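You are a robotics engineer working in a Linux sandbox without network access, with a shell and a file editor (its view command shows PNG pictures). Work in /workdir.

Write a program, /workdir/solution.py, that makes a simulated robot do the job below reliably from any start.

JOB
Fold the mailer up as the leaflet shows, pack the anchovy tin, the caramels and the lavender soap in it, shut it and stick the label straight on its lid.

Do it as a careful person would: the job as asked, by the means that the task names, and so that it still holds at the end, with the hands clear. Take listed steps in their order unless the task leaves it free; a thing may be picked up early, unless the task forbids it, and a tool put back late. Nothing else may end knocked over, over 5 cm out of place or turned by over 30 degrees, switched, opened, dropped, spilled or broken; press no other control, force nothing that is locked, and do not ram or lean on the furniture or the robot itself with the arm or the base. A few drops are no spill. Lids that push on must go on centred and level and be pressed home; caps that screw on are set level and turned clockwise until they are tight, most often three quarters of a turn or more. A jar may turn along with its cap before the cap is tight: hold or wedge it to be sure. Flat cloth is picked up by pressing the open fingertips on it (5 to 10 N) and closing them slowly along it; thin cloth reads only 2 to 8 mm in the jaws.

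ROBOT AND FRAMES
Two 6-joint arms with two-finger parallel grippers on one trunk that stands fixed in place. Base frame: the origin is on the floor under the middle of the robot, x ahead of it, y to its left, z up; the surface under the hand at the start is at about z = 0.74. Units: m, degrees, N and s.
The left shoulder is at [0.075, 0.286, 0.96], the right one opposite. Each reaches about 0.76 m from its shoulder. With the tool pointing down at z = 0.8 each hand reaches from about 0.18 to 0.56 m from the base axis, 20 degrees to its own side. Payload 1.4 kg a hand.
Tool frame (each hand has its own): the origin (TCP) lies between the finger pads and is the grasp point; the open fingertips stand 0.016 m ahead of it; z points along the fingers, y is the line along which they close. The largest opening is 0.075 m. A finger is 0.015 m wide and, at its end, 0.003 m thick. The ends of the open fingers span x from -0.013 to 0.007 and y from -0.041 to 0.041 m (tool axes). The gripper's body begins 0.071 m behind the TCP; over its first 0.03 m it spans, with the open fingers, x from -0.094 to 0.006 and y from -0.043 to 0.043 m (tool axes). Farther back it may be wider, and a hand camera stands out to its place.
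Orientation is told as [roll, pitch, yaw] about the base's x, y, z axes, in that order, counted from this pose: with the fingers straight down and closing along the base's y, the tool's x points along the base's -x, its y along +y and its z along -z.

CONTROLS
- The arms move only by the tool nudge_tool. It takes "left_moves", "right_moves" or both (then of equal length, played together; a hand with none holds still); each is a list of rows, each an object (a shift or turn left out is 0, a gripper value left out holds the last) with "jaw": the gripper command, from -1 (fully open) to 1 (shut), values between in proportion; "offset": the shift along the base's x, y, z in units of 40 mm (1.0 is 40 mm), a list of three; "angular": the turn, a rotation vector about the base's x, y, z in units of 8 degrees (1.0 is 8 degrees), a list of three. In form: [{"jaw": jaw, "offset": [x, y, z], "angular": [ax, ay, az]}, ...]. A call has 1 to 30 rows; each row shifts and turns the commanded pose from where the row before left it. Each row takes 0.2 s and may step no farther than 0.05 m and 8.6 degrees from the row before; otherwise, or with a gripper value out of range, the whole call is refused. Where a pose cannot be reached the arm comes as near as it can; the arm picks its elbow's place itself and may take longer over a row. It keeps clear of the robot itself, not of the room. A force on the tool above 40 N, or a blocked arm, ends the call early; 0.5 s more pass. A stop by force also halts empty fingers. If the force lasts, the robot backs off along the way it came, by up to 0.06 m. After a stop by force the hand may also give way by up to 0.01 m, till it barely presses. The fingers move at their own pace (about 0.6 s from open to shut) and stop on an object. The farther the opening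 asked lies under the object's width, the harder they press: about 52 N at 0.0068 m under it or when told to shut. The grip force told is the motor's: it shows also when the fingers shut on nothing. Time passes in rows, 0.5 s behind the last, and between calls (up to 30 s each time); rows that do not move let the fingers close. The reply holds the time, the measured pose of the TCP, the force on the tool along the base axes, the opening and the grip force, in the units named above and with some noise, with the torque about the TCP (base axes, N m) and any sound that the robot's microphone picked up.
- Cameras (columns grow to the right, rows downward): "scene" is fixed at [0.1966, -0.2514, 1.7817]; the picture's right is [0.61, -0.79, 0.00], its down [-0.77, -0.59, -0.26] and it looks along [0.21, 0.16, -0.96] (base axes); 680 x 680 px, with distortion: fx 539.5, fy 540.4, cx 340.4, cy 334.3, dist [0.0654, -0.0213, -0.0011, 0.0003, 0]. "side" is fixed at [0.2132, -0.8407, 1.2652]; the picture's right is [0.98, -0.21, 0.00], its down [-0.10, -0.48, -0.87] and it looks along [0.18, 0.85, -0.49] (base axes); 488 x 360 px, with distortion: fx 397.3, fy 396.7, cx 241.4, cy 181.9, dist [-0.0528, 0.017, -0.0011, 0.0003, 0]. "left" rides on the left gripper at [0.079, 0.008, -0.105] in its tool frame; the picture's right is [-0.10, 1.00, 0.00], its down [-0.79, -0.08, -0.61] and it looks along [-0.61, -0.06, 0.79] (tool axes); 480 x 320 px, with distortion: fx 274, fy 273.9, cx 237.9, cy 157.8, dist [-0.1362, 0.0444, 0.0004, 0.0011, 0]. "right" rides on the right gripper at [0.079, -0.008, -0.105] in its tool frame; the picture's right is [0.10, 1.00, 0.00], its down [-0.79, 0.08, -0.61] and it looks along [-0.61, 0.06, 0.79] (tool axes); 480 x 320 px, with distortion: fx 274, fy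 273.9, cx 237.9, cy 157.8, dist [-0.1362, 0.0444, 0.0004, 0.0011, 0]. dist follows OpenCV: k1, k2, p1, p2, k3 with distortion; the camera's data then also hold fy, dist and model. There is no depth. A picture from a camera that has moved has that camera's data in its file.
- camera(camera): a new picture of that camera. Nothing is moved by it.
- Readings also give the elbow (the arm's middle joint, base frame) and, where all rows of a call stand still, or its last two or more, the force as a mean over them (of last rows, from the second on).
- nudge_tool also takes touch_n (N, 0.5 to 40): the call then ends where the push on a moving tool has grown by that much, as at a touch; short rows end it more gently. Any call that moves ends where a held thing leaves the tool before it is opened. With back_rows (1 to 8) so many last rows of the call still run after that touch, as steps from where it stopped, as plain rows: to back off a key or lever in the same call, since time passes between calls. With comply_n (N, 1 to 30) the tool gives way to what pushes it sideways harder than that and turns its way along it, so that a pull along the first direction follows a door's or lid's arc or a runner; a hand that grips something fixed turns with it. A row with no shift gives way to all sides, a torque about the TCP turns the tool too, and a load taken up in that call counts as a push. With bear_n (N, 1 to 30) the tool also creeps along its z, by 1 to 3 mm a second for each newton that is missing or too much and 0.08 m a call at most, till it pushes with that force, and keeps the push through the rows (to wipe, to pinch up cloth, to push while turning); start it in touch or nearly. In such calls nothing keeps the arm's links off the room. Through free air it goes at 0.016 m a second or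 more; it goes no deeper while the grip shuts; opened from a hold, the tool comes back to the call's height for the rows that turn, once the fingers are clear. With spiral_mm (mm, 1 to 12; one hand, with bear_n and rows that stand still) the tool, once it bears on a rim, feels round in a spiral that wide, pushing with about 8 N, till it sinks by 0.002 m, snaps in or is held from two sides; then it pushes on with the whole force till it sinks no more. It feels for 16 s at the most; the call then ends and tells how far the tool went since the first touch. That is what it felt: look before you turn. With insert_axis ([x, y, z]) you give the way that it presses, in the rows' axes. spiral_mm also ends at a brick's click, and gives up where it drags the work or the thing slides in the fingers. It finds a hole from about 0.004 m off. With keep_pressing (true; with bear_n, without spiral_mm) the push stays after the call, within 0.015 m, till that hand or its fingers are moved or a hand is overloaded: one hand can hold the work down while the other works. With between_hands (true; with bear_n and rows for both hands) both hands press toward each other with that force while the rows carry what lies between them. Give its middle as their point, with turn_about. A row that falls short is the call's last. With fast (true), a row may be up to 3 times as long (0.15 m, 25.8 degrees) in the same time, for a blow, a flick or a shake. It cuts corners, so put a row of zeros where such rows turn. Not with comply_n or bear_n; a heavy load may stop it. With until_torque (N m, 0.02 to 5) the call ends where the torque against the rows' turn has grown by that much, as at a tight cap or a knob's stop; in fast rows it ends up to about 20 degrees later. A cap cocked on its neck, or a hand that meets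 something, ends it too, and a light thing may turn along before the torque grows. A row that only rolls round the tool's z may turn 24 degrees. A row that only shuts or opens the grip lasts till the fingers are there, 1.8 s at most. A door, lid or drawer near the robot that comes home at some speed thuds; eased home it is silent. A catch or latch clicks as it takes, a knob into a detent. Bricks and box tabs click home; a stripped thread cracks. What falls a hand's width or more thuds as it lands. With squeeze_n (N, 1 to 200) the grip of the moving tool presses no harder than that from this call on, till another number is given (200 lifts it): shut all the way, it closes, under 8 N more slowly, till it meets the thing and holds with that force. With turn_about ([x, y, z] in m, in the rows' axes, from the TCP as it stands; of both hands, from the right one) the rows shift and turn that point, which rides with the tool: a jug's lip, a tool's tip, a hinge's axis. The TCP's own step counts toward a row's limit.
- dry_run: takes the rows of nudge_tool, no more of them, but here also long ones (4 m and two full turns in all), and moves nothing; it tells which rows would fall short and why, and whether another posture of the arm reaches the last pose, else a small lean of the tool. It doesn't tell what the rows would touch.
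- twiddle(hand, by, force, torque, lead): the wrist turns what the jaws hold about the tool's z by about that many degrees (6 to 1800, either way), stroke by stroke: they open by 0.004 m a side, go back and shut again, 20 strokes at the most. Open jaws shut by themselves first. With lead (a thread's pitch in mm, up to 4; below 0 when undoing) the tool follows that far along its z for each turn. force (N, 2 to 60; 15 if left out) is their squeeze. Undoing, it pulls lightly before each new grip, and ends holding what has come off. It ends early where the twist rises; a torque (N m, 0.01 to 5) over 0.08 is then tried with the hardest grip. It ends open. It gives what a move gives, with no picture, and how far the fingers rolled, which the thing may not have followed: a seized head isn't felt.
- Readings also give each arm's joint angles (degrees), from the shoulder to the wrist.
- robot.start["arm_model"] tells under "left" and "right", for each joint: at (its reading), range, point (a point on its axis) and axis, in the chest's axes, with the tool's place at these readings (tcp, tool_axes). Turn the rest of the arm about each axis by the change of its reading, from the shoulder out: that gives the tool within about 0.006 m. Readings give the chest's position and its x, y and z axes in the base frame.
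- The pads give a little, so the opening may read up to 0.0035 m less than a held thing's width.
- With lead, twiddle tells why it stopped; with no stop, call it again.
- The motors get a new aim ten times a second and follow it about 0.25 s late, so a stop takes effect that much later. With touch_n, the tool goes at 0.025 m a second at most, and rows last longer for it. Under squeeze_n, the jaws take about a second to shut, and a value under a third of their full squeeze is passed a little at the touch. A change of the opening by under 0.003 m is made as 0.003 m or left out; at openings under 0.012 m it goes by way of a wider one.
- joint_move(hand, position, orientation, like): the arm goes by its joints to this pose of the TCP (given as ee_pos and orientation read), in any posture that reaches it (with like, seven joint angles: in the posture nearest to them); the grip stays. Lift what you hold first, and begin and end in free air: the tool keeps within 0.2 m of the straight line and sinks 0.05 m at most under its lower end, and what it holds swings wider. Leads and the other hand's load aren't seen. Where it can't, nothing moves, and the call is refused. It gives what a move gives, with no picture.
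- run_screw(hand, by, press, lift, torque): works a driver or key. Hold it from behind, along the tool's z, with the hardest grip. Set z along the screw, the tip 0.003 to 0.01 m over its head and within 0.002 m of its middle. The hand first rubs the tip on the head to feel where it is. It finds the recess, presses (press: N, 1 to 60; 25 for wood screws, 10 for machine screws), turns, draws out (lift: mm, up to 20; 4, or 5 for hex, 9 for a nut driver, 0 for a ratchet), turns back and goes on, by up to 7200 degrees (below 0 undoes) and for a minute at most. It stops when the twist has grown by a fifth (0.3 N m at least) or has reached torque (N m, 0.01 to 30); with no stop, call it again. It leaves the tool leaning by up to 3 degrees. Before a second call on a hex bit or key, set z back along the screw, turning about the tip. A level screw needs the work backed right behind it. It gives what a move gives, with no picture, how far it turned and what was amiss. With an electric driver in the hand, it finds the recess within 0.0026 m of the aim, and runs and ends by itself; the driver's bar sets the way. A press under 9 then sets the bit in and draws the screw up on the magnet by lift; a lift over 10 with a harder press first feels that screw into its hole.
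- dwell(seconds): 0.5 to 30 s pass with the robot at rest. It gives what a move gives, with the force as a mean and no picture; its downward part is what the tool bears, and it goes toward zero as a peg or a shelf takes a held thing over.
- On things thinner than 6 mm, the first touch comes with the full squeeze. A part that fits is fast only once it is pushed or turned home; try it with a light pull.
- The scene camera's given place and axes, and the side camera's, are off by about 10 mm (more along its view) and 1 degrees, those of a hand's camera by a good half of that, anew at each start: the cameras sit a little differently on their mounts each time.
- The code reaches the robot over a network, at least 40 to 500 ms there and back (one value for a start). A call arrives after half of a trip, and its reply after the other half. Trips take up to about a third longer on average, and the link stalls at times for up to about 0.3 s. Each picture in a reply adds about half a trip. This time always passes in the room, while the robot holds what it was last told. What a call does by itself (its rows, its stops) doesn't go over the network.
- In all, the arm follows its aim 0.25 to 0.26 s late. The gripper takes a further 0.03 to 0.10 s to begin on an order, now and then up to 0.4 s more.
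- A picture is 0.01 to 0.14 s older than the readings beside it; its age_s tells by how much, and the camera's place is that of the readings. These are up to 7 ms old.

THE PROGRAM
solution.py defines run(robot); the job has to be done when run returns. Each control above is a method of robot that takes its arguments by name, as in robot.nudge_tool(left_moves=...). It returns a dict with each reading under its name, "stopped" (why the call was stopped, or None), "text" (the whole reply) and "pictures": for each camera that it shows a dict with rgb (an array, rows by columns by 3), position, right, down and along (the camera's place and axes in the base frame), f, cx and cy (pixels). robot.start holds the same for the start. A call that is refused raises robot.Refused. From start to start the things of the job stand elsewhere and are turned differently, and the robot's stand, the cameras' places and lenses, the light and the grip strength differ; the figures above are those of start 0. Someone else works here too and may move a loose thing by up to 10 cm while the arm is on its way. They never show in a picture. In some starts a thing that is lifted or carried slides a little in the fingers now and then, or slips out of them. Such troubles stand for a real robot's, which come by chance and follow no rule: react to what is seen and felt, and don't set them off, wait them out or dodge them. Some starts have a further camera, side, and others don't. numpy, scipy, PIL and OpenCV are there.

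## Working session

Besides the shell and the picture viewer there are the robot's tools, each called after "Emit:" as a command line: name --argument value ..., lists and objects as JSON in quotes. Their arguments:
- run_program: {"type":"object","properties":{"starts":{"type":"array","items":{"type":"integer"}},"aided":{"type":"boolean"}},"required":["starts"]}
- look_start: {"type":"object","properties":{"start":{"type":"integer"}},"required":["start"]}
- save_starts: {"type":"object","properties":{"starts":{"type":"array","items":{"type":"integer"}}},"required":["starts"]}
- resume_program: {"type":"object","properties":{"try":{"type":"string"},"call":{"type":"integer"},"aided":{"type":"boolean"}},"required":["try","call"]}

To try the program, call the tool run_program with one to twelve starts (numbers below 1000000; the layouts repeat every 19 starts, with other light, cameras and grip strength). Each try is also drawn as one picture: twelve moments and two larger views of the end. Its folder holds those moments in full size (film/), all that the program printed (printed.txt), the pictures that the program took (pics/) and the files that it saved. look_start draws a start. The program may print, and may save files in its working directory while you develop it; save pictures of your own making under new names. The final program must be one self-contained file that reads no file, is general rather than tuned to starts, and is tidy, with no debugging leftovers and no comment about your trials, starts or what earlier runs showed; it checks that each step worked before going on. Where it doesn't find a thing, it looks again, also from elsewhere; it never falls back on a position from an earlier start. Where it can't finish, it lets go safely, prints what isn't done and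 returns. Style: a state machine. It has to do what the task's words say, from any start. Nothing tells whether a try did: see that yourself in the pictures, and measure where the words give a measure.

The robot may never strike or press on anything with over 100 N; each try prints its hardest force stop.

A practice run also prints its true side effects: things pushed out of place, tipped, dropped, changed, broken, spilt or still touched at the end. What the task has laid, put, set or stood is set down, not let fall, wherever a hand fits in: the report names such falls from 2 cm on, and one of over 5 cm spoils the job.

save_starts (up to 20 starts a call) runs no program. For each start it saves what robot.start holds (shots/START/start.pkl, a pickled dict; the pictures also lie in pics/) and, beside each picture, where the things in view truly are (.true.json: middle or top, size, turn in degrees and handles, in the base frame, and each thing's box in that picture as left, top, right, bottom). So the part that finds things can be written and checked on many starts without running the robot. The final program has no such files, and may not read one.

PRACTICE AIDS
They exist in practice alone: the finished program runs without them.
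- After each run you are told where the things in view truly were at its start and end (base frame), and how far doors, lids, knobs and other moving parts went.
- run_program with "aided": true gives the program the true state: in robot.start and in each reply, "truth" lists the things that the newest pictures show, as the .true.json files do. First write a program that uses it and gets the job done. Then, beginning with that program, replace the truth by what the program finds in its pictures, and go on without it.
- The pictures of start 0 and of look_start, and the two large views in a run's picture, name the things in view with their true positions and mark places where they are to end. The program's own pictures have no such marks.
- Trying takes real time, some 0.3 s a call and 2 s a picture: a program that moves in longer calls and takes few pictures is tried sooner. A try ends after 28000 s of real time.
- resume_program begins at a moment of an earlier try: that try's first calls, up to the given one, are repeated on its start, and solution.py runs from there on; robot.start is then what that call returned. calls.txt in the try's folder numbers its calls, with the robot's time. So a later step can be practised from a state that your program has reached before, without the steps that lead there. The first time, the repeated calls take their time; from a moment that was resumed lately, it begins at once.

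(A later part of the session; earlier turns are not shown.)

```bash
cd /workdir; cat src/e_fold.py
```

```text
# ---------------------------------------------------------------- folding

def pad(R, facing, opening=0.075):
    """The inner corner of that fingertip whose pad faces the given way."""
    return SPINE - np.array([0, opening / 2, 0]) * np.sign(R[:, 1] @ facing)


def behind_edge(T, edge, R, tip, depth):
    """The tool pose in which a finger lies against an edge of the panel T and reaches behind it."""
    along = R[:, 2] - max(0.0, R[:, 2] @ T[:3, 2]) * T[:3, 2]
    return tip_at(place(T, edge) + depth * unit(along), R, tip)


FLANK = np.array([-0.016, 0, 0.004])  # a point on the fingers' slanting edge
PALM = np.array([0.005, 0, -0.071])  # the edge of the gripper's body, between the fingers


class Folder(Worker):
    """The moves that fold the mailer up. The hand that is named works; the other holds."""

    def __init__(self, hands):
        super().__init__(hands)
        self.locked, self.folds, self.holder = set(), {}, None

    def hold(self, hand, x, y, R, force=20.0, height=0.1, raised=0.0):
        """Press the mailer down with the shut fingers, at a spot that may be raised by so much till then."""
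        self.approach(hand, tip_at([x, y, 0.015 + raised], R), height, SHUT)
        self.holder = hand
        self.go(hand, tip_at([x, y, CARD], R), step=0.005, push=-3 * UP)
        self.press(hand, -force * UP)

    def hold_strip(self, hand):
        self.hold(hand, -0.008, SIDE[hand] * 0.142, sided(hand, 30, 4, -33), 22)

    def let_go(self, hand, height=0.1):
        """Ease the push, and draw the fingers back along their length."""
        self.press(hand, -2 * UP)
        here = self.hands[hand].pose
        back = -here[:3, 2] / max(0.5, -here[2, 2])
        self.hands.go(hand, shifted(here, 0.012 * UP), step=0.006)
        self.hands.go(hand, shifted(here, 0.012 * UP + (height - 0.012) * back))

    def reach_edge(self, hand, edge, inward, R, force):
        """Set an open finger on the table beside a flat panel and push its pad against the cut edge.

        Gives the height at which the fingertip reads there.
        """
        arm = self.hands[hand]
        arm.contact = tip = pad(R, inward)
        for down in (3.0, 4.5, 6.0):
            self.go(hand, tip_at(edge - 0.011 * inward + 0.008 * UP, R, tip), step=0.008, rest=1, free=True)
            self.go(hand, tip_at(edge - 0.008 * inward, R, tip), step=0.003, push=-3 * UP, rest=1)
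            ground = np.clip(place(arm.pose, tip)[2] - TABLE, -0.004, 0.005)
            self.trace("down", hand, tip)
            self.go(hand, tip_at(edge + ground * UP, R, tip), step=0.002, push=(2 + down / 2) * inward - down * UP)
            self.press(hand, force * inward - down * UP)
            self.trace("edge", hand, tip)
            if place(arm.pose, tip)[2] - TABLE < ground + 0.0006:
                break
            self.press(hand, -1.0 * UP)
        self.press(hand, force * inward + 0.5 * UP)
        return ground

    def swing(self, hand, crease, goal, station, force=0.0, most=10.0, step=6.0, gain=150.0, rows=3):
        """Turn a crease to an angle; station(angle) gives the pose, the way the panel moves and a further push.

        The push that the crease needs is found on the way, from how far the fingertip trails, and is given
        back; None tells that the finger has slipped off the edge against which it pushed.
        """
        arm, start = self.hands[hand], self.angles[crease]
        marks = np.linspace(start, goal, int(abs(goal - start) / step) + 2)
        for last, mark in zip(marks, marks[1:]):
            poses, normals, pushes = zip(*[station(a) for a in np.linspace(last, mark, rows + 1)[1:]])
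            self.angles[crease] = mark
            for _ in range(3):
                self.follow({hand: poses}, pushes={hand: [p + force * n for p, n in zip(pushes, normals)]})
                miss = (place(arm.goal, arm.contact) - place(arm.pose, arm.contact)) @ self.box[:3, :3]
                self.trace(f"swing {mark:.0f} force {force:.1f}", hand, arm.contact)
                if length(pushes[-1]) > 5 and miss @ unit(pushes[-1]) < -0.022:
                    return None
                lag = miss @ normals[-1]
                spent, force = force >= most, np.clip(force + gain * lag, 0.0, most)
                if lag < 0.006 or spent or not gain:
                    break
                poses, normals, pushes = poses[-1:] * 2, normals[-1:] * 2, pushes[-1:] * 2
        return force

    def set_crease(self, hand, crease, station, force, seconds=8.0):
        """Hold a fold till it has set, and ease it back to where it will rest."""
        fold = self.folds[crease] = self.angles[crease]
        self.hands.call("dwell", seconds=seconds)
        self.trace("held", hand, self.hands[hand].contact)
        rest = 0.62 * (fold - 5)
        angles = np.linspace(fold, rest - 4, int((fold - rest) / 6) + 2)[1:]
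        poses, normals, _ = zip(*[station(a) for a in angles])
        self.angles[crease] = rest
        self.follow({hand: poses}, pushes={hand: [n * force * max(0.0, (a - rest) / (fold - rest) - 0.3) for a, n in zip(angles, normals)]})

    def pry(self, hand, crease, station, lift, step):
        """Lift a flat panel by the grip of a pad on its cut edge, so far that it stays a little raised."""
        self.swing(hand, crease, step / 2, station, 0.5, gain=0, rows=4)
        if self.swing(hand, crease, lift, station, 1.5, most=3, step=step, gain=50, rows=4) is not None:
            self.hands.call("dwell", seconds=3)
            self.swing(hand, crease, 10, station, 0.0, gain=0, step=2 * step, rows=5)

    def leave(self, hand, away, distance=0.04):
        """Move off a panel, and back along the fingers."""
        arm = self.hands[hand]
        off = shifted(arm.goal, self.box[:3, :3] @ away)
        self.hands.go(hand, off, shifted(off, -distance * off[:3, 2]), step=0.015)
        arm.contact = TIP

    # ------------------------------------------------------------ front and back

    def crease_walls(self, hand):
        """Crease the back wall by lifting all that lies before it, and the front wall on the way down."""
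        s, helper = SIDE[hand], OTHER[hand]
        edge, ground = np.array([-0.1208, s * 0.036, 0.0]), 0.0

        def lifted(a):
            return inverse(folded({"back": a})["back"])

        def prying(a):
            T, R = lifted(a), sided(hand, -97, 5, -15)
            return tip_at(place(T, edge) + ground * UP, R, pad(R, AHEAD)), T[:3, 2], 8 * T[:3, 0]

        def resting(a):
            T, R = lifted(a), sided(hand, -92, 24, -24)
            return behind_edge(T, edge, R, pad(R, AHEAD), 0.018), T[:3, 2], T[:3, 0] * np.interp(a, [20, 50], [2.5, 0])

        def on_floor(a):
            return tip_at(place(lifted(a), [0.015, -s * 0.02, CARD + 0.001]), sided(helper, np.interp(a, [10, 35], [-20, -65]), 0, -32))

        bent = self.angles["back"]
        self.approach(hand, shifted(prying(0)[0] if bent < 3 else resting(bent)[0], [-0.012 - 0.0003 * bent, 0, 0.03]), 0.06, OPEN)
        self.hold(helper, 0.092, -s * 0.02, sided(helper, -72, -5, -40), 20, 0.08, 0.0008 * bent * (self.sight.root == "floor"))
        self.sight.root = "back"
        for lift in (38, 42, 44):
            if self.angles["back"] < 3:
                ground = self.reach_edge(hand, edge, AHEAD, prying(0)[0][:3, :3], 8)
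                self.pry(hand, "back", prying, lift, 7)
                self.leave(hand, -0.012 * AHEAD, 0.0)
                self.check({("back",): (0, 24)})
        self.expect(self.angles["back"] > 5, "the front edge of the blank didn't come up")
        first = self.angles["back"] = max(self.angles["back"] - 1, 7)
        self.go(hand, shifted(resting(first)[0], [-0.02, 0, 0]), step=0.01, rest=1, free=True)
        self.hands[hand].contact = pad(resting(first)[0][:3, :3], AHEAD)
        self.go(hand, resting(first)[0], step=0.004, push=resting(first)[2])
        self.press(helper, -14 * UP)
        force = self.swing(hand, "back", 72, resting, 1.0, most=3, step=8, gain=50, rows=4)
        self.set_crease(hand, "back", resting, force, 6)

        rest = self.angles["back"]
        self.let_go(helper, 0.06)
        self.go(helper, shifted(on_floor(rest), 0.02 * UP), on_floor(rest), step=0.015, rest=1)
        down = np.linspace(rest, 7, 12)
        self.follow({helper: [on_floor(a) for a in down], hand: [resting(a - 1)[0] for a in down]})
        self.trace("tipped", hand, self.hands[hand].contact)
        self.sight.root, self.angles["front"] = "floor", 20.0
        station = self.front_station(hand, 0.036, 3.0, 0.075)
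        pose, normal, push = station(20)
        self.follow({helper: line(on_floor(7), on_floor(0), 0.0012), hand: [pose] * 5}, pushes={helper: -22 * UP, hand: push + 2 * normal})
        self.trace("pressed", hand, self.hands[hand].contact)
        self.swing(hand, "front", 40, station, 2.5, most=8, step=5, gain=150)
        self.press(helper, -15 * UP)
        force = self.swing(hand, "front", 70, station, 2.5, most=5, step=8, gain=100)
        self.set_crease(hand, "front", station, force, 5)
        self.leave(hand, -0.008 * AHEAD, 0.03)
        self.let_go(helper, 0.08)

    @staticmethod
    def front_station(hand, y, along, opening):
        def station(a):
            T = folded({"front": a})["front"]
            R = sided(hand, np.interp(a, [70, 150], [-92, -102]), np.interp(a, [60, 110, 150], [24, 12, 17]), -22)
            edge = [np.interp(a, [110, 150], [-0.1208, -0.114]), SIDE[hand] * y, 0]
            return behind_edge(T, edge, R, pad(R, AHEAD, opening), 0.015), T[:3, 2], T[:3, 0] * np.interp(a, [25, 55], [along, 0])
        return station

    def overfold_front(self, hand, fold):
        """Push the front wall far over, so that it springs back to upright."""
        helper, station = OTHER[hand], self.front_station(hand, 0.06, 1.5, 0.04)
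        self.hold(helper, 0.018, SIDE[helper] * 0.083, sided(helper, 90, 5, -40), 18)
        self.approach(hand, shifted(station(self.angles["front"])[0], [-0.012, 0, 0]), 0.09, jaws_at(0.04))
        self.hands[hand].contact = pad(station(0)[0][:3, :3], AHEAD, 0.04)
        force = self.swing(hand, "front", fold, station, 1.0, most=5, step=10, gain=100)
        self.set_crease(hand, "front", station, force)
        self.leave(hand, -0.012 * AHEAD)
        self.let_go(helper, 0.08)

    def overfold_back(self, hand, fold):
        """Push the back wall over by a wing of the lid, and farther on by the foot of the lid."""
        s, helper = SIDE[hand], OTHER[hand]

        def station(a):
            T = folded({**self.angles, "back": a})["lid"]
            R = sided(hand, 30, np.interp(a, [45, 80], [16, 3]), np.interp(a, [60, 110], [-58, -45]))
            return behind_edge(T, [0.185, s * 0.14, 0], R, SPINE, np.interp(a, [35, 60, 102, 130], [0.016, 0.025, 0.03, 0.08])), T[:3, 2], np.zeros(3)

        if fold < 110:
            self.hold(helper, -0.025, -s * 0.045, sided(helper, -90, 16, -28), 15)
        else:
            self.hold_strip(helper)
        self.approach(hand, shifted(station(self.angles["back"] - 6)[0], s * 0.045 * LEFT), 0.05, SHUT)
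        self.go(hand, station(self.angles["back"] - 6)[0], step=0.015, rest=1, free=True)
        self.trace("behind", hand, SPINE)
        self.hands[hand].contact = SPINE
        force = self.swing(hand, "back", fold, station, 0.5, most=5, step=8, gain=80)
        self.set_crease(hand, "back", station, force)
        self.go(hand, tip_at(place(station(self.angles["back"] - 6)[0], TIP) + s * 0.05 * LEFT, sided(hand, 30, 16, -50)))
        self.hands[hand].contact = TIP
        self.let_go(helper, 0.08)

    # ------------------------------------------------------------ ears

    def fold_ear(self, hand, end, fold):
        """Push an ear round low down, where the push hardly moves its wall."""
        s, ear, helper = SIDE[hand], f"{hand} {end} ear", OTHER[hand]
        x, swings = {"front": (-0.075, [(58, 20, -13), (60, 16, -18), (50, 16, -17)]),
                     "back": (0.075, [(40, -12, -30), (52, 12, -31), (62, 20, -29)])}[end]

        def station(a):
            T = folded({**self.angles, ear: a})[ear]
            R = sided(hand, *[np.interp(a, [0, 70, 145], k) for k in zip(*swings)])
            return tip_at(place(T, [x, s * 0.138, -0.005]), R), T[:3, 2], np.zeros(3)

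        self.hold_strip(helper)
        self.approach(hand, shifted(station(self.angles[ear] - 18)[0], [0, 0.04 * s, 0.02]), 0.05, SHUT)
        self.go(hand, station(self.angles[ear] - 18)[0], step=0.012, rest=1, free=True)
        force = self.swing(hand, ear, fold, station, 0.7, most=3, step=10, gain=80)
        self.set_crease(hand, ear, station, min(force, 1.2))
        self.leave(hand, -0.012 * station(self.angles[ear])[1], 0.08)
        self.let_go(helper)

    # ------------------------------------------------------------ sides

    def bend_side(self, hand, outer, roll):
        """Take a side strip to be bent so; gives the pose of its inner wall."""
        self.angles.update({hand + " outer": outer, hand + " top": roll / 2, hand + " inner": roll / 2})
        return folded(self.angles)[hand + " inner"]

    def strip_end(self, hand):
        """How high the end of a side strip stands."""
        return place(folded(self.angles)[hand + " inner"], [0, SIDE[hand] * 0.227, 0])[2]

    def pry_side(self, hand):
        """Lift the end of a flat strip by its cut edge, far enough for it to stay a little raised."""
        s, ground = SIDE[hand], 0.0
        edge, inward, R = np.array([-0.014, s * 0.227, 0.0]), -s * LEFT, sided(hand, 4, 21, -5)

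        def prying(a):
            end = place(self.bend_side(hand, 1, 2 * a), edge)
            chord = unit(np.array([edge[0], s * 0.0983, 0]) - end)
            return tip_at(end + ground * UP, R, pad(R, inward)), s * np.cross(chord, AHEAD), chord * np.interp(a, [15, 25], [9, 7])

        self.approach(hand, shifted(prying(0)[0], -0.012 * inward + 0.03 * UP), 0.06, OPEN)
        ground = self.reach_edge(hand, edge, inward, R, 9)
        self.angles[hand + " inner"] = 0.0
        self.pry(hand, hand + " inner", prying, 22, 4.5)
        self.leave(hand, -0.015 * inward, 0.0)
        self.check({(hand + " top", hand + " inner"): (0, 22)})

    def raise_side(self, hand):
        """Get a finger under the raised end of a strip, pinch it, and crease its outer wall."""
        s, arm, helper = SIDE[hand], self.hands[hand], OTHER[hand]
        edge, inward, opening = np.array([-0.005, s * 0.227, 0.0]), -s * LEFT, 0.05

        def under(k):
            T = self.bend_side(hand, outer + k * (18 - outer), roll + k * (24 - roll))
            R = sided(hand, 0, 15, np.interp(k, [0, 1], [-32, -42]))
            depth = min(0.03, (place(T, edge)[2] - 0.003) / -R[2, 2])
            return behind_edge(T, edge, R, pad(R, inward, opening), depth), T[:3, 2], -s * T[:3, 1]

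        def pinched(*bends):
            T = self.bend_side(hand, *bends)
            return tip_at(place(T, [-0.002, s * 0.197, CARD / 2]), T[:3, :3] @ rx(-s * 90) @ aim(0, 20, 0))

        self.hold(helper, 0.025, -s * 0.032, sided(helper, -99, 22, -27), 24)
        for _ in range(3):
            if self.strip_end(hand) < 0.011:
                self.pry_side(hand)
        self.expect(self.strip_end(hand) >= 0.011, f"the end of the {hand} strip didn't come up")
        outer, roll = self.angles[hand + " outer"], self.angles[hand + " top"] + self.angles[hand + " inner"]
        first = under(0)[0]
        if length(place(self.box @ first, TIP) - arm.tip) > 0.07:
            self.approach(hand, shifted(first, -0.025 * inward + 0.02 * UP), 0.06, jaws_at(opening))
        self.go(hand, shifted(first, -0.025 * inward + 0.002 * UP), step=0.01, jaw=jaws_at(opening), rest=1, free=True)
        arm.contact = pad(first[:3, :3], inward, opening)
        self.go(hand, first, step=0.005, push=1.5 * inward)
        self.trace("under", hand, arm.contact)
        for k in (0.33, 0.66, 1.0):
            pose, normal, push = under(k)
            self.go(hand, pose, step=0.006, push=push + 1.2 * normal)
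        arm.contact = TIP
        self.go(hand, pinched(25, 27), step=0.004, jaw=SHUT, squeeze_n=20, rest=4)
        self.trace(f"pinched {arm.opening}", hand)
        for stops in (np.linspace((25, 27), (55, 16), 8), np.linspace((55, 16), (86, 8), 8)):
            self.follow({hand: [pinched(*a) for a in stops[1:]]}, pushes={hand: 1.5 * inward})
        self.hands.call("dwell", seconds=6)
        self.trace("held", hand)
        self.follow({hand: [pinched(*a) for a in np.linspace((86, 8), (50, 16), 8)[1:]]})
        self.hands.grip(hand, jaws_at(0.03), squeeze_n=200)
        self.leave(hand, np.zeros(3), 0.05)
        self.let_go(helper)

    def draw_ears(self, hand, twist):
        """Lay the fingers across the top edge of an ear and draw it to the middle: that pulls its wall upright.

        The hand stays on the back ear, and holds the mailer down by it.
        """
        s, R = SIDE[hand], rz(-SIDE[hand] * twist) @ sided(hand, 90, 0, -46)
        # For each stroke: the push, and its ends as the place ahead and up, the opening and the roll toward the back.
        strokes = [(8, (-0.046, 0.063, 0.0, 0), (-0.029, 0.059, 0.0, 0)), (18, (0.006, 0.065, 0.074, 2), (0.001, 0.058, 0.044, 5))]
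        for force, first, last in strokes[int(self.angles["front"] > 87):]:
            stops = np.linspace(first, last, 11)
            over, jaws = [tip_at([x, s * 0.101, z], ry(roll) @ R, FLANK) for x, z, _, roll in stops], jaws_at(stops[:, 2])
            if self.hands[hand].contact is FLANK:
                self.go(hand, frame(0.012 * UP) @ inverse(self.box) @ self.hands[hand].goal, step=0.004)
                self.go(hand, shifted(over[0], 0.012 * UP), step=0.01, jaw=jaws[0], rest=2, free=True)
            else:
                self.approach(hand, shifted(over[0], 0.012 * UP), 0.10, jaws[0])
            self.hands[hand].contact, self.holder = FLANK, hand
            self.go(hand, over[0], step=0.004, push=-2 * UP)
            self.press(hand, -0.7 * force * UP)
            self.follow({hand: over[1:]}, {hand: jaws[1:]}, {hand: -force * UP}, rest=2)
            self.trace("drawn", hand, FLANK)
        self.angles.update(front=max(self.angles["front"], 87.0), back=91.0)

    @staticmethod
    def on_side(hand, x, twist):
        """The pose in which the shut fingers lie on top of a finished side."""
        return tip_at([x, SIDE[hand] * 0.092, 0.067], rz(-SIDE[hand] * twist) @ sided(hand, 90, 0, -43), FLANK)

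    def press_side(self, hand, twist, force=25.0, x=-0.004):
        self.approach(hand, shifted(self.on_side(hand, x, twist), 0.013 * UP), 0.10, SHUT)
        self.hands[hand].contact, self.holder = FLANK, hand
        self.go(hand, self.on_side(hand, x, twist), step=0.004, push=-2 * UP)
        self.press(hand, -force * UP, 10)
        self.trace("home", hand, FLANK)

    def lift_off(self, hand):
        """Take the fingers off the top of a side."""
        self.press(hand, -2 * UP, 4)
        self.hands.go(hand, shifted(self.hands[hand].goal, 0.03 * UP), step=0.008)
        self.hands[hand].contact = TIP

    def roll_side(self, hand, twist):
        """One open finger turns the inner wall over and down while the other backs the outer wall; then they pinch the side."""
        s, helper = SIDE[hand], OTHER[hand]
        # For each stop: the place of each fingertip outward and up (mm), the push outward and up (N), their place ahead and their lean.
        stops = [[172, 64, 211, 25, 0, 0, -8, 24], [150, 76, 189, 37, -0.7, 0.3, -8, 24], [122, 85, 161, 46, -1.2, 0.1, -8, 24],
                 [92, 85, 131, 46, -2.2, -1.2, -8, 24], [86, 79, 122, 48, -3, -2.5, -8, 24], [79, 70, 116, 46, -4.5, -4.5, -8, 24],
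                 [73, 58, 112, 42, -3, -6, -8, 26], [71, 45, 108, 37, -1, -5, -6, 28], [73, 32, 103, 32, 0, -3, 4, 34]]

        def station(stop):
            lead, trail = np.array([[stop[6], s * stop[0], stop[1]], [stop[6], s * stop[2], stop[3]]]) / 1000
            R = rx(-s * np.degrees(np.arctan2(stop[1] - stop[3], stop[2] - stop[0]))) @ aim(0, stop[7], 0)
            return tip_at((lead + trail) / 2, R), jaws_at(min(0.075, length(lead - trail))), [0, s * stop[4], stop[5]]

        if helper in self.locked:
            self.press_side(helper, twist, 20)
        else:
            self.draw_ears(helper, twist)
        first = station(stops[0])[0]
        self.approach(hand, shifted(first, [0, s * 0.035, 0.02]), 0.05, OPEN)
        self.go(hand, first, rest=1, free=True)
        self.hands.heard = ""
        for last, stop in zip(stops, stops[1:]):
            poses, jaws, pushes = zip(*[station(k) for k in np.linspace(last, stop, 5)[1:]])
            self.follow({hand: poses}, {hand: jaws}, {hand: pushes}, squeeze_n=200)
            self.trace(f"rolled {stop[:4]} {self.hands[hand].opening}", hand)
        self.bend_side(hand, 90, 180)
        self.lock_side(hand)
        self.hands.grip(hand, jaws_at(0.03), squeeze_n=200)
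        self.go(hand, station(stops[6])[0], station(stops[3])[0], station(stops[2])[0], step=0.012, jaw=jaws_at(0.04))
        self.lift_off(helper)
        if hand not in self.locked:
            self.angles.update({hand + " outer": 52.0, hand + " top": 34.0, hand + " inner": 70.0})

    def lock_side(self, hand):
        """Tilt the hand that pinches a side till its palm presses on the top, and the tabs click into their slots."""
        arm, over = self.hands[hand], tip_at([-0.028, SIDE[hand] * 0.094, 0.081], aim(0, 48, 0), PALM)
        self.go(hand, shifted(over, -SIDE[hand] * 0.01 * LEFT), step=0.004, jaw=jaws_at(0.038), push=-UP)
        arm.contact = PALM
        self.go(hand, over, step=0.002, jaw=SHUT, squeeze_n=30, rest=6)
        self.trace(f"pinched {arm.opening}", hand, PALM)
        self.hands.grip(hand, jaws_at(0.016), squeeze_n=200)
        self.hands.grip(hand, SHUT, squeeze_n=5)
        self.trace(f"pressed 0 {self.hands[hand].opening}", hand, PALM)
        for force in (8, 14, 19, 24, 28):
            self.go(hand, shifted(over, -0.008 * UP), step=0.002, push=-force * UP, rest=4)
            self.trace(f"pressed {force} {self.hands[hand].opening} {self.hands[hand].force}", hand, PALM)
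            if "click" in self.hands.heard and force > 15 or length(self.hands[hand].force) > 32:
                break
        if "click" in self.hands.heard:
            self.lock(hand)
        self.press(hand, -2 * UP, 6)
        self.hands[hand].contact = TIP

    def lock(self, side):
        """A side that is locked holds its ears and the front and back walls square."""
        self.locked.add(side)
        self.square |= {"front", "back"} | {f"{side} {part}" for part in ("outer", "top", "inner", "front ear", "back ear")}
        self.angles.update(dict.fromkeys(self.square, 90.0))
```

```bash
cd /workdir; cat src/b_mailer.py; cat src/z_job.py
```

```text
# ---------------------------------------------------------------- the things
# The mailer's own frame: origin under the middle of the floor panel, x toward the lid, y to the left, z up.

CARD = 0.0028
UP = np.array([0.0, 0.0, 1.0])


def mirrored(half):
    return half + [(x, -y) for x, y in half[::-1]]


def cut_blank():
    """Each panel as (parent, point on its crease, direction away from the crease, outline on the flat blank)."""
    notch = [(-120.8 + 11 * np.cos(a), 11 * np.sin(a)) for a in np.radians([22, 56, 90])]
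    tuck = [(236.8, 81.5), (274, 81.5), (286, 77), (292.8, 62)]
    ear = [(61, 95), (61, 148), (103.5, 148), (117.8, 122.5), (119, 95)]
    wing = [(124, 87.5), (128, 100), (136.8, 112), (173.5, 140), (210.5, 140), (229.5, 87.5)]
    panels = {
        "floor": (None, (0, 0), (1, 0), mirrored([(-59, 98.3), (59, 98.3)])),
        "front": ("floor", (-59, 0), (-1, 0), mirrored(notch + [(-120.8, 95), (-59, 95)])),
        "back": ("floor", (59, 0), (1, 0), mirrored([(59, 95), (122.2, 95)])),
        "lid": ("back", (122.2, 0), (1, 0), mirrored([(122.2, 87.5), (236.8, 87.5)])),
        "tuck": ("lid", (236.8, 0), (1, 0), mirrored(tuck)),
    }
    for hand, s in SIDE.items():
        sided = {
            "front ear": ("front", 95, [(-x, y) for x, y in ear]),
            "back ear": ("back", 95, ear),
            "wing": ("lid", 87.5, wing),
            "outer": ("floor", 98.3, [(-59.8, 98.3), (-59.8, 161.3), (59.8, 161.3), (59.8, 98.3)]),
            "top": (hand + " outer", 161.3, [(-56, 161.3), (-56, 168.2), (56, 168.2), (56, 161.3)]),
            "inner": (hand + " top", 168.2, [(-56, 168.2), (-53, 227), (53, 227), (56, 168.2)]),
        }
        for name, (parent, crease, outline) in sided.items():
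            panels[f"{hand} {name}"] = (parent, (0, s * crease), (0, s), [(x, s * y) for x, y in outline])
    return {name: (parent, np.r_[np.array(point) / 1000, CARD / 2], np.r_[out, 0.0], np.array(outline) / 1000)
            for name, (parent, point, out, outline) in panels.items()}


PANELS = cut_blank()


def folded(angles):
    """For each panel, the pose that takes points of the flat blank to their folded place."""
    poses = {None: np.eye(4)}
    for name, (parent, point, out, _) in PANELS.items():
        R = turn(np.array([out[1], -out[0], 0]) * np.radians(angles.get(name, 0.0)))
        poses[name] = poses[parent] @ frame(point - R @ point, R)
    return poses


def hinges(panel):
    """The creases between a panel and the floor."""
    return [] if panel == "floor" else [panel] + hinges(PANELS[panel][0])


def rectangle(length, width):
    return np.array([(1, 1), (-1, 1), (-1, -1), (1, -1)]) * [length / 2, width / 2]


CREASES = [name for name in PANELS if name != "floor"]
GOODS = {
    "anchovy tin": {"size": (0.092, 0.048, 0.018), "hand": "left", "bed": 0.054, "lean": 10},
    "caramels": {"size": (0.085, 0.042, 0.018), "hand": "left", "bed": -0.057, "lean": -10},
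    "lavender soap": {"size": (0.062, 0.040, 0.018), "hand": "right", "bed": -0.003, "lean": 0},
}
LABEL = rectangle(0.092, 0.091)  # in the feeder's frame, whose x points from the label's free end into the feeder
FEEDER, FEEDER_TOP = rectangle(0.118, 0.12) + [0.036, 0], 0.075
LEAFLET = frame(R=ry(-59))  # the sheet, in the frame of the middle of its lower edge


# ---------------------------------------------------------------- the job

# A step: whether it is done, its moves, the choices of arguments for them, and how far creases may be folded afterwards.
Step = namedtuple("Step", "name done moves ways ranges")
ATTEMPTS, MISHAPS = 5, 30
# For each kind of crease: its first and its greatest fold, the angle to which it should spring back, and the least that will do.
FOLDS = {"back": (150, 160, 86, 74), "front": (152, 160, 86, 74), "ear": (142, 158, 86, 66), "wing": (155, 165, 92, 74),
         "tuck": (105, 125, 55, 38)}


class Job(Planner):
    """The state machine. Each state is a method that gives the next state."""

    def __init__(self, hands):
        super().__init__(hands)
        self.step, self.way, self.attempts, self.mishaps, self.surveyed = None, None, Counter(), 0, False

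    def further(self, crease):
        """How far to fold a crease for it to spring back as it should."""
        first, most, aim, _ = FOLDS[crease.split()[-1]]
        last = self.folds.get(crease, 0.0)
        return first if last < first else min(last + max(aim - self.angles[crease], 0.0) / 0.55, most)

    def stays(self, crease, short):
        """Whether a crease is no more than so many degrees short of its angle, or will do and can't be folded farther."""
        _, most, aim, least = FOLDS[crease.split()[-1]]
        return self.angles[crease] > (least if self.folds.get(crease, 0.0) >= most else aim - short)

    def agenda(self):
        """The steps in their order."""
        a, further, stays, sides = self.angles, self.further, self.stays, ("right", "left")
        begun = bool(self.locked) or max(a[c] for c in CREASES if "ear" in c) > 30
        back = {("back",): (20, 116), ("lid",): (-16, 24), **{(h + " wing",): (-8, 32) for h in HANDS},
                **{(h + " back ear",): (-24, 12) for h in HANDS}}
        steps = [Step("crease the front and back walls", min(a["front"], a["back"]) > 24, "crease_walls", [(h,) for h in sides],
                      {("back",): (0, 72), ("front",): (0, 72)}),
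                 Step("raise the back wall", a["back"] > 43, "overfold_back", [(h, 105) for h in HANDS], back),
                 Step("stand the back wall up", begun or stays("back", 5), "overfold_back", [(h, further("back")) for h in HANDS], back),
                 Step("stand the front wall up", begun or stays("front", 5), "overfold_front", [(h, further("front")) for h in sides],
                      {("front",): (20, 116), **{(h + " front ear",): (-24, 12) for h in HANDS}})]
        for hand, end in (("right", "front"), ("left", "front"), ("right", "back"), ("left", "back")):
            ear = f"{hand} {end} ear"
            steps.append(Step(f"fold the {ear} in", a[hand + " outer"] > 35 or stays(ear, 11), "fold_ear",
                              [(hand, end, further(ear))], {(ear,): (-20, 120)}))
        for hand in sides:
            bends = {(hand + " outer",): (0, 96), (hand + " top", hand + " inner"): (0, 30)}
            steps.append(Step(f"raise the {hand} side", a[hand + " outer"] > 35, "raise_side", [(hand,)], bends))
            steps.append(Step(f"roll the {hand} side in", hand in self.locked, "roll_side", [(hand, twist) for twist in (8, 15)],
                              {(hand + " outer",): (0, 96), (hand + " top",): (0, 92), (hand + " inner",): (0, 116),
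                               ("front",): (68, 96), ("back",): (68, 96)}))
        steps += [Step(f"pack the {name}", name in self.stowed, "pack", [(name,)], {}) for name in GOODS]
        for hand in sides:
            wing = hand + " wing"
            steps.append(Step(f"fold the {wing} in", a["lid"] > 60 or stays(wing, 11), "fold_wing", [(hand, further(wing))],
                              {("lid",): (-20, 28), (wing,): (0, 120)}))
        steps.append(Step("crease the tuck flap", a["lid"] > 60 or stays("tuck", 10), "crease_tuck", [(further("tuck"),)],
                          {("lid",): (-20, 28), ("tuck",): (0, 100)}))
        steps.append(Step("shut the lid", a["lid"] > 85, "shut_lid", [(110,)], {("lid",): (0, 96)}))
        steps.append(Step("stick the label on", self.labelled, "stick_label", [self.label_grip()], {}))
        return steps

    def withdraw(self, hand):
        """Ease any push, let go of the card, and draw back; a load stays in the jaws."""
        arm = self.hands[hand]
        if hand in self.loads and self.hands.carrying and not self.holding(self.carried):
            self.release(hand, 0.075)
        self.hands.ease(hand)
        if hand not in self.loads and arm.opening > 0.0015:
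            self.hands.grip(hand, jaws_at(min(arm.opening + 0.02, 0.075)), squeeze_n=200)
        arm.contact, router = TIP, self.router(hand)
        if arm.tip[2] < TABLE + 0.14:
            ways = [shifted(arm.goal, 0.07 * unit(way)) for way in (-arm.goal[:3, 2], UP - arm.goal[:3, 2], UP, arm.points[0] - arm.tip)]
            self.hands.go(hand, max(ways, key=lambda T: router.room(line(arm.goal, T, 0.01)).sum()), step=0.012)

    # ------------------------------------------------------------ states

    def surveying(self):
        self.survey()
        self.surveyed = True
        return "choosing"

    def choosing(self):
        self.step = next((step for step in self.agenda() if not step.done), None)
        if self.step is None:
            return "finishing"
        self.attempts[self.step.name] += 1
        return "arranging" if self.attempts[self.step.name] <= ATTEMPTS else "finishing"

    def arranging(self):
        enough = LEAST * max(1, self.attempts[self.step.name]) if self.way else np.inf
        self.way = self.arrange([step for step in self.agenda() if not step.done], enough)
        return "working"

    def working(self):
        self.trace(f"== {self.step.name} {self.way}")
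        getattr(self, self.step.moves)(*self.way)
        return "checking"

    def checking(self):
        for hand in HANDS:
            self.park(hand)
        self.expect(self.check(self.step.ranges, 0.005), "the mailer can't be seen")
        if self.step.moves == "roll_side" and self.attempts[self.step.name] > 1 and self.angles[self.way[0] + " outer"] > 82:
            self.lock(self.way[0])
        return "choosing"

    def recovering(self):
        """Get the hands clear, and find out how things stand."""
        self.mishaps += 1
        if self.mishaps > MISHAPS:
            return "finishing"
        if not self.surveyed:
            return "surveying"
        for move in (self.withdraw, self.park):
            for hand in sorted(HANDS, key=lambda h: h == self.holder):
                with suppress(Trouble):
                    move(hand)
        if not self.reassess(self.step.ranges):
            self.seek(["mailer"])
        loose = [name for name in GOODS if name not in self.stowed and not (self.hands.carrying and name == self.carried)]
        lost = [thing for thing in ["feeder"] * (not self.peeled) + loose if not self.locate(thing, 0.003)]
        if lost:
            self.seek(lost)
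        return "choosing"

    def finishing(self):
        for hand in HANDS:
            with suppress(Trouble, self.hands.robot.Refused):
                self.rise(hand, 0.1)
                self.park(hand) if self.surveyed else self.stand_aside(hand)
        left = [step.name for step in self.agenda() if not step.done] if self.surveyed else ["find the things"]
        print("Not done: " + "; ".join(left) if left else "The mailer is folded, packed, shut and labelled.")

    def advance(self, state):
        """Go through one state. Gives the next, or None at the end."""
        try:
            return getattr(self, state)()
        except (Trouble, self.hands.robot.Refused) as trouble:
            print(f"While {state}: {trouble}")
            if isinstance(trouble, Moved) and self.step:
                self.attempts[self.step.name] -= 0.75
            return "recovering"


def run(robot):
    job, state = Job(Hands(robot)), "surveying"
    while state:
        state = job.advance(state)
```

```bash
cd /workdir; cat src/a_motion.py
```

```text
import re
from collections import Counter, namedtuple
from contextlib import suppress
from types import SimpleNamespace

import numpy as np
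import cv2
from scipy.spatial.transform import Rotation

HANDS = ("left", "right")
SIDE = {"left": 1.0, "right": -1.0}
OTHER = {"left": "right", "right": "left"}
TABLE = 0.74
OPEN, SHUT = -1.0, 1.0


class Trouble(Exception):
    """A step that could not be done."""


# ---------------------------------------------------------------- geometry

def length(v):
    return np.linalg.norm(v, axis=-1)


def unit(v):
    v = np.asarray(v, float)
    return v / length(v)[..., None]


def turn(v):
    """Rotation matrix of a rotation vector."""
    return cv2.Rodrigues(np.asarray(v, float))[0]


def rx(degrees):
    return turn([np.radians(degrees), 0, 0])


def ry(degrees):
    return turn([0, np.radians(degrees), 0])


def rz(degrees):
    return turn([0, 0, np.radians(degrees)])


def frame(p=(0, 0, 0), R=np.eye(3)):
    T = np.eye(4)
    T[:3, :3] = R
    T[:3, 3] = p
    return T


def inverse(T):
    return frame(-T[:3, :3].T @ T[:3, 3], T[:3, :3].T)


def place(T, points):
    """Points as moved by a pose, or by each of a stack of poses."""
    shift = T[..., :3, 3] if T.ndim == 2 or np.ndim(points) == 1 else T[..., None, :3, 3]
    return np.asarray(points, float) @ np.swapaxes(T[..., :3, :3], -1, -2) + shift


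def gap(A, B):
    """Shift and rotation vector that lead from pose B to pose A."""
    R = A[:3, :3] @ B[:3, :3].T
    axis = np.array([R[2, 1] - R[1, 2], R[0, 2] - R[2, 0], R[1, 0] - R[0, 1]]) / 2
    sine = np.sqrt(axis @ axis)
    angle = np.arctan2(sine, (np.trace(R) - 1) / 2)
    if angle > 3.0:
        return np.r_[A[:3, 3] - B[:3, 3], Rotation.from_matrix(R).as_rotvec()]
    return np.r_[A[:3, 3] - B[:3, 3], axis * (angle / sine if sine > 1e-9 else 1.0)]


def moved(T, step):
    return frame(T[:3, 3] + step[:3], turn(step[3:]) @ T[:3, :3])


def shifted(T, shift):
    return frame(T[:3, 3] + shift, T[:3, :3])


def wrap(degrees, period=360.0):
    return (degrees + period / 2) % period - period / 2


def heading(T):
    return np.degrees(np.arctan2(T[1, 0], T[0, 0]))


def on_table(x, y, yaw):
    return frame([x, y, TABLE], rz(yaw))


DOWN = np.diag([-1.0, 1.0, -1.0])
TIP = np.array([0.001, 0.0, 0.016])


def aim(yaw=0.0, ahead=0.0, leftward=0.0):
    """Tool axes: fingers down, turned by yaw, then swung so that they point ahead and to the left."""
    return turn(np.radians([leftward, -ahead, 0])) @ rz(yaw) @ DOWN


def tip_at(point, R, tip=TIP):
    """The tool pose that puts a point of the tool, by default its tip, on a point."""
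    return frame(np.asarray(point, float) - R @ tip, R)


def attitude(R):
    """The angles of aim that give these tool axes."""
    axis = np.cross([0, 0, -1.0], R[:, 2])
    sine = np.linalg.norm(axis)
    swing = axis * (np.arctan2(sine, -R[2, 2]) / sine if sine > 1e-9 else 1.0)
    return np.array([heading(turn(-swing) @ R @ DOWN), -np.degrees(swing[1]), np.degrees(swing[0])])


def line(A, B, step=0.03, swing=5.0):
    """Poses from A to B with the tip on a straight line; the wrist never turns round the back."""
    a, b = place(A, TIP), place(B, TIP)
    first, change = attitude(A[:3, :3]), attitude(B[:3, :3]) - attitude(A[:3, :3])
    n = int(max(1, np.ceil(np.linalg.norm(b - a) / step), np.ceil(np.linalg.norm(change * [0.7, 1, 1]) / swing)))
    return [tip_at(a + (b - a) * k / n, aim(*(first + change * k / n))) for k in range(1, n + 1)]


# ---------------------------------------------------------------- arms

JOINTS = [0, 1, 3, 4, 5, 6]
WRIST = np.array([-0.044, 0.0, -0.1663, 1.0])  # where the last two axes meet, in the tool's frame
FRICTION = np.radians([0.35, 1.35, 1.15, 0.85, 0.8, 0.85])
SAG = np.radians([0.0, 0.0, 0.3, -0.1, 0.0, 0.0])
STIFFNESS = np.array([80.0, 80, 80, 10, 10, 10])
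WRIST_SAG = np.radians([0, 0, 0, 1.0, 1.5, 0])
# Errors of an arm: joint zeros, gear ratios, give under weight, backlash, foot, camera mount.
ERROR_SIZES = np.r_[[0.03] * 6, [0.012] * 6, [0, 0.002, 0.003, 0.01, 0.01, 0], [0.002] * 6,
                    [0.003] * 3, [0.006] * 3, [0.005] * 3, [0.01] * 3] + 1e-9


class Arm:
    """Kinematics of one arm, its calibration, and the state of its command."""

    contact = TIP
    adrift = False

    def __init__(self, name, start):
        model, chest = start["arm_model"][name], np.array(start["chest position"])
        self.name = name
        self.zero = np.radians(model["at"])[JOINTS]
        self.limits = np.radians(model["range"])[JOINTS]
        self.points = np.array(model["point"])[JOINTS] + chest
        self.axes = np.array([unit(model["axis"][j]) for j in JOINTS])
        self.lines = np.stack([np.c_[self.points, np.ones(6)], np.c_[self.axes, np.zeros(6)]], -1)
        self.twists = np.zeros((6, 4, 4))
        self.twists[:, :3, :3] = np.cross(self.axes[:, None], -np.eye(3))
        self.twists[:, :3, 3] = np.cross(self.points, self.axes)
        self.tool = frame(model["tcp"] + chest, Rotation.from_matrix(np.transpose(model["tool_axes"])).as_matrix())
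        self.middle = np.radians([30, 35, 85, 55, 90, 0])
        self.errors = np.zeros(len(ERROR_SIZES))
        self.lead = np.c_[-SAG, FRICTION]
        self.doubt = np.tile(np.eye(2) * np.radians(0.4) ** 2, (6, 1, 1))
        self.read(start)
        self.restart()

    def chain(self, q):
        """The tool's pose, and a point and the direction of each joint's axis; q may be a stack."""
        angles = (q - self.zero)[..., None, None]
        turns = np.eye(4) + np.sin(angles) * self.twists + (1 - np.cos(angles)) * (self.twists @ self.twists)
        for j in range(1, 6):
            turns[..., j, :, :] = turns[..., j - 1, :, :] @ turns[..., j, :, :]
        lines = turns @ self.lines
        return turns[..., 5, :, :] @ self.tool, lines[..., :3, 0], lines[..., :3, 1]

    def posture(self, T):
        """The joints, elbow up, for a stack of poses; beyond its reach the elbow comes out below zero."""
        T = inverse(self.foot(self.errors)) @ T
        s, z = SIDE[self.name], T[..., :3, 2]
        wrist = T[..., :3, :] @ WRIST - [0.06, s * 0.3, 0.96]
        swing = np.arctan2(wrist[..., 1], wrist[..., 0])
        ahead = np.stack([np.cos(swing), np.sin(swing), 0 * swing], -1)
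        across = np.stack([-np.sin(swing), np.cos(swing), 0 * swing], -1)
        pitch = np.arctan2(-z[..., 2], (z * ahead).sum(-1))
        out = (wrist * ahead).sum(-1) - 0.02 - 0.074 * np.cos(pitch)
        up = wrist[..., 2] + 0.074 * np.sin(pitch)
        upper, fore, kink = 0.264, np.hypot(0.245, 0.06), np.arctan2(0.06, 0.245)
        cosine = (out ** 2 + up ** 2 - upper ** 2 - fore ** 2) / (2 * upper * fore)
        bend = np.arccos(np.clip(cosine, -1, 1))
        shoulder = np.arctan2(out, up) - np.arctan2(fore * np.sin(bend), upper + fore * np.cos(bend))
        elbow = bend + kink - 3 * np.maximum(cosine - 1, 0)
        top = ahead * np.sin(pitch)[..., None] + np.cos(pitch)[..., None] * [0, 0, 1.0]
        roll = np.arctan2((T[..., :3, 1] * top).sum(-1), -(T[..., :3, 0] * top).sum(-1))
        sway = np.arcsin(np.clip((z * across).sum(-1), -1, 1))
        return np.stack([-s * swing, shoulder, elbow, pitch - shoulder - elbow + np.pi / 2, np.pi / 2 + s * sway, -s * roll], -1)

    def jacobian(self, q):
        T, points, axes = self.chain(q)
        r = T[:3, 3] - points
        return T, np.vstack([(axes[:, [1, 2, 0]] * r[:, [2, 0, 1]] - axes[:, [2, 0, 1]] * r[:, [1, 2, 0]]).T, axes.T])

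    def weight(self, q):
        """Rough torque of the arm's weight about each joint."""
        T, points, axes = self.chain(q)
        centres = np.vstack([points[0], (points[1:5] + points[2:6]) / 2, place(T, [-0.035, 0, -0.11])])
        masses = 9.81 * np.array([0, 1.4, 1.0, 0.45, 0.4, 0.7])
        moments = np.cumsum((centres * masses[:, None])[::-1], 0)[::-1] - points * np.cumsum(masses[::-1])[::-1, None]
        return axes[:, 1] * moments[:, 0] - axes[:, 0] * moments[:, 1]

    def joint_errors(self, errors, q, weight, play):
        return errors[:6] + errors[6:12] * (q - self.middle) + errors[12:18] * weight + errors[18:24] * play

    @staticmethod
    def foot(errors):
        return frame(errors[24:27], turn(errors[27:30]))

    def true_pose(self, errors, q, weight, play):
        return self.foot(errors) @ self.chain(q + self.joint_errors(errors, q, weight, play))[0]

    def recalibrate(self, errors):
        """Take new errors; the arm stays where it is."""
        self.errors = errors
        self.goal = self.true_pose(errors, self.goal_q, self.weight(self.goal_q), 0)

    def solve(self, T):
        """Joint readings at which the tool truly has the pose T."""
        q, T = self.posture(T), inverse(self.foot(self.errors)) @ T
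        if self.room(q) > -10:
            now, J = self.jacobian(q)
            q = q + np.linalg.solve(J.T @ J + 1e-6 * np.eye(6), J.T @ gap(T, now))
        return q - self.joint_errors(self.errors, q - self.errors[:6], self.weight(q), 0)

    def room(self, q):
        """Degrees left to the nearest joint limit, or to the stretched elbow."""
        return np.degrees(np.minimum(np.minimum(q - self.limits[:, 0], self.limits[:, 1] - q).min(-1), q[..., 2] - np.radians(20)))

    def slack(self, q):
        """Room (m) to the end of the reach and to the joints' limits, where a degree counts as 3 mm."""
        return np.minimum((self.room(q - self.errors[:6]) - 2.5) * 0.003, 0.516 * (1 - np.cos((q[..., 2] - 0.24) / 2)) - 0.008)

    def read(self, reply):
        R = Rotation.from_euler("xyz", reply[self.name + "_orientation"], degrees=True).as_matrix() @ DOWN
        self.read_pose = frame(reply[self.name + "_ee_pos"], R)
        q = np.radians(reply[self.name + "_joint angles"])[JOINTS]
        T, J = self.jacobian(q)
        trust = np.array([10, 10, 10, 1, 1, 1.0])
        J = J * trust[:, None]
        self.q = q + np.linalg.solve(J.T @ J + np.eye(6), J.T @ (gap(self.read_pose, T) * trust))
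        self.opening = reply[self.name + "_opening"]
        self.force = np.array(reply[self.name + "_ft_force"])

    @property
    def pose(self):
        return self.true_pose(self.errors, self.q, self.weight(self.q), self.play)

    @property
    def tip(self):
        return place(self.pose, TIP)

    def restart(self):
        """Take the command to stand where the arm is."""
        self.command, self.goal_q = self.read_pose.copy(), self.q.copy()
        self.play, self.push, self.before = np.zeros(6), np.zeros(3), self.q.copy()
        self.goal = self.pose

    def wanted(self):
        return self.goal_q - self.errors[18:24] * self.play

    def order(self):
        """The command that leads the joints by their friction, their sag and the push that is asked."""
        q = self.wanted()
        lead = self.lead[:, 0] + self.play * self.lead[:, 1] - WRIST_SAG * self.weight(q)
        give = self.levers(q).T @ self.push / STIFFNESS
        shares = np.linspace(0, 1, 41)
        trails = length((lead + np.outer(shares, give)) @ self.jacobian(q)[1][:3].T)
        give *= shares[trails < 0.058 + 0.0037 * length(self.push)].max(initial=0.0)  # an arm that trails by more counts as blocked
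        return self.chain(np.clip(q + lead + give, self.limits[:, 0] + 0.04, self.limits[:, 1] - 0.04))[0]

    def levers(self, q):
        T, points, axes = self.chain(q)
        return np.cross(axes, place(T, self.contact) - points).T

    def felt(self):
        """The force with which the tip pushes, from how far the joints are held back."""
        levers = self.levers(self.q)
        torque = (self.wanted() - self.q) * STIFFNESS + levers.T @ self.push
        trust = 1 / (FRICTION * STIFFNESS)
        return np.linalg.lstsq(levers.T * trust[:, None], torque * trust, rcond=None)[0]

    def plan(self, path, push=None):
        """The commands for a path of true poses; push is one force to ramp to, or one for each pose."""
        push = np.zeros(3) if push is None else np.asarray(push, float)
        pushes = push if push.ndim == 2 else np.linspace(self.push, push, len(path) + 1)[1:]
        joints, commands = [self.solve(T) for T in path], []
        if self.room(np.array(joints)).min() < min(1.5, self.room(self.goal_q) - 0.5):
            raise Trouble(f"the {self.name} hand can't reach {np.round(path[-1][:3, 3], 3)}")
        for T, q, self.push in zip(path, joints, pushes):
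            self.play = np.clip(self.play + (q - self.goal_q) / np.radians(0.15), -1, 1)
            self.goal, self.goal_q = T, q
            commands.append(self.order())
        return commands

    def learn(self):
        """After a move in free air: refine by how much each joint has to be led."""
        miss, went = self.wanted() - self.q, self.q - self.before
        drift = np.radians(0.04 + 0.15 * min(1.0, np.abs(went).max() / 0.3)) ** 2
        for j in range(6):
            self.doubt[j] += np.eye(2) * drift
            sliding = went[j] * self.play[j] > np.radians(0.15)
            if abs(self.play[j]) > 0.9 and (sliding or miss[j] * self.play[j] > 0) and abs(miss[j]) < 0.05:
                row = np.array([1.0, self.play[j]])
                gain = self.doubt[j] @ row / (row @ self.doubt[j] @ row + np.radians(0.13) ** 2)
                self.lead[j] = np.clip(self.lead[j] + gain * miss[j], [-0.017, 0.0], [0.017, 0.044])
                self.doubt[j] -= np.outer(gain, row @ self.doubt[j])

    def correct(self):
        """The command that takes up what the joints still lack."""
        miss = self.wanted() - self.q
        self.play = np.where(np.abs(miss) > np.radians([0.1, 0.15, 0.15, 0.25, 0.25, 0.4]), np.sign(miss), self.play)
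        return self.order()

    def miss(self):
        return gap(self.goal, self.pose)


class Hands:
    """Moves both arms along paths of true tool poses."""

    carrying = False

    def __init__(self, robot):
        self.robot = robot
        self.arms = {h: Arm(h, robot.start) for h in HANDS}
        self.reply = robot.start
        self.heard = ""

    def __getitem__(self, hand):
        return self.arms[hand]

    def call(self, tool, **arguments):
        reply = getattr(self.robot, tool)(**arguments)
        self.heard += "".join(row for row in reply["text"].splitlines() if row.startswith("heard"))
        if "left_ee_pos" in reply:
            self.reply = reply
            for arm in self.arms.values():
                arm.read(reply)
        return reply

    def send(self, commands, jaws=None, free=False, **options):
        """Play lists of commands, one for each hand that moves; free says that they end in free air."""
        count = max(len(c) for c in commands.values())
        commands = {h: [self[h].command] + c + c[-1:] * (count - len(c)) for h, c in commands.items()}
        jaws = {h: np.pad(np.atleast_1d(j), (0, count), "edge") for h, j in (jaws or {}).items() if j is not None}
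        rows = []
        for k in range(count):
            steps = {h: gap(c[k + 1], c[k]) for h, c in commands.items()}
            parts = int(max(max(length(s[:3]) / 0.048, length(s[3:]) / 0.145) for s in steps.values())) + 1
            rows += [{h: (s / parts, {"jaw": float(jaws[h][k])} if h in jaws else {}) for h, s in steps.items()}] * parts
        for h in commands:
            self[h].before = self[h].q.copy()
        while rows:
            played = self.play(rows[:30], **options)
            if played is None:
                if max(length(gap(c[-1], self[h].command) * [1, 1, 1, 0.2, 0.2, 0.2]) for h, c in commands.items()) > 0.04:
                    raise Trouble("an arm fell short of its path")
                break
            rows = rows[played:]
        for h in commands:
            if free and not self[h].adrift:
                self[h].learn()

    def play(self, rows, **options):
        """Play rows, each a step and a jaw for the hands that move. Gives how many are done, or None if one fell short.

        Card that springs from between the fingers stops the arms; they then take up their commands again.
        """
        reply = self.call("nudge_tool", **{h + "_moves": [{"offset": (row[h][0][:3] / 0.04).tolist(), **row[h][1],
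                                                           "angular": (np.degrees(row[h][0][3:]) / 8).tolist()} for row in rows]
                                           for h in rows[0]}, **options)
        stop = reply["stopped"]
        short = re.search(r"(\w+) hand out of reach.*?row (\d+).*?short by ([\d.]+) m", reply["text"])
        last = re.search(r"row (\d+)", stop or "")
        played = int(last[1] if last else short[2] if short else len(rows))
        for h in rows[0]:
            for k, row in enumerate(rows[:played], 1):
                lost = float(short[3]) if short and short[1] == h and k == played else 0.0
                self[h].command = moved(self[h].command, row[h][0] * max(0.0, 1 - lost / (length(row[h][0][:3]) + 1e-9)))
        for h, arm in self.arms.items():
            arm.adrift |= bool(stop or short and h in rows[0])
        if stop and (self.carrying or "left the tool" not in stop):
            for arm in self.arms.values():
                arm.restart()
            raise Trouble(stop)
        if stop:
            commands = {h: [arm.command] for h, arm in self.arms.items()}
            for arm in self.arms.values():
                arm.command = arm.read_pose.copy()
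            self.send(commands)
        return None if short and not stop else played

    def ease(self, hand):
        """Take the lead out of the command: the hand stays where it is, and pushes no more."""
        arm, command = self[hand], self[hand].command
        arm.restart()
        arm.command = command
        self.send({hand: line(command, arm.order(), 0.015) + [arm.order()] * 2})

    def anchor(self, hand):
        """In free air: make sure that the command stands where it is thought to."""
        arm = self[hand]
        angles = Rotation.from_matrix(arm.command[:3, :3] @ DOWN).as_euler("xyz", degrees=True)
        try:
            self.call("joint_move", hand=hand, position=arm.command[:3, 3].tolist(), orientation=angles.tolist(),
                      like=self.reply[hand + "_joint angles"])
            arm.adrift = False
        except self.robot.Refused:
            arm.adrift = True

    def follow(self, paths, jaws=None, rest=0, pushes=None, **options):
        commands = {h: self[h].plan(path, (pushes or {}).get(h)) for h, path in paths.items()}
        self.send({h: c + c[-1:] * rest for h, c in commands.items()}, jaws, **options)

    def go(self, hand, *poses, step=0.03, jaw=None, rest=0, push=None, **options):
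        """Straight lines through the poses, slowly over the last stretch."""
        path = [self[hand].goal]
        for T in poses:
            path += line(path[-1], T, step)
        path[-1:] = line(path[-2], path[-1], 0.0101)
        self.follow({hand: path[1:]}, {hand: jaw}, rest, {hand: push}, **options)

    def press(self, hand, push, rows=3):
        """Stay, and push with this force."""
        self.follow({hand: [self[hand].goal] * rows}, pushes={hand: push})

    def settle(self, hand, within=0.0012, tries=3):
        """In free air: correct the command till the tip is where it should be."""
        arm = self[hand]
        for _ in range(tries):
            miss = arm.miss()
            if np.linalg.norm(miss[:3]) < within and np.linalg.norm(miss[3:]) < 0.015:
                break
            self.send({hand: [arm.correct()] * 2}, free=True)

    def limber(self):
        """Rock all joints a little, to learn their friction."""
        middle = {h: np.clip(arm.goal_q, arm.limits[:, 0] + 0.12, arm.limits[:, 1] - 0.12) for h, arm in self.arms.items()}
        for sign in (1, -1, 1, -1):
            paths = {}
            for h, arm in self.arms.items():
                end = middle[h] + sign * np.radians([2, 2, -2, 2, 2, 2])
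                paths[h] = [arm.true_pose(arm.errors, q, arm.weight(q), 0) for q in np.linspace(arm.goal_q, end, 5)[1:]]
            self.follow(paths, rest=1, free=True)

    def grip(self, hand, jaw, **options):
        self.send({hand: [self[hand].command] * 2}, {hand: jaw}, **options)

    def picture(self, camera):
        return self.call("camera", camera=camera)["pictures"][camera]
```

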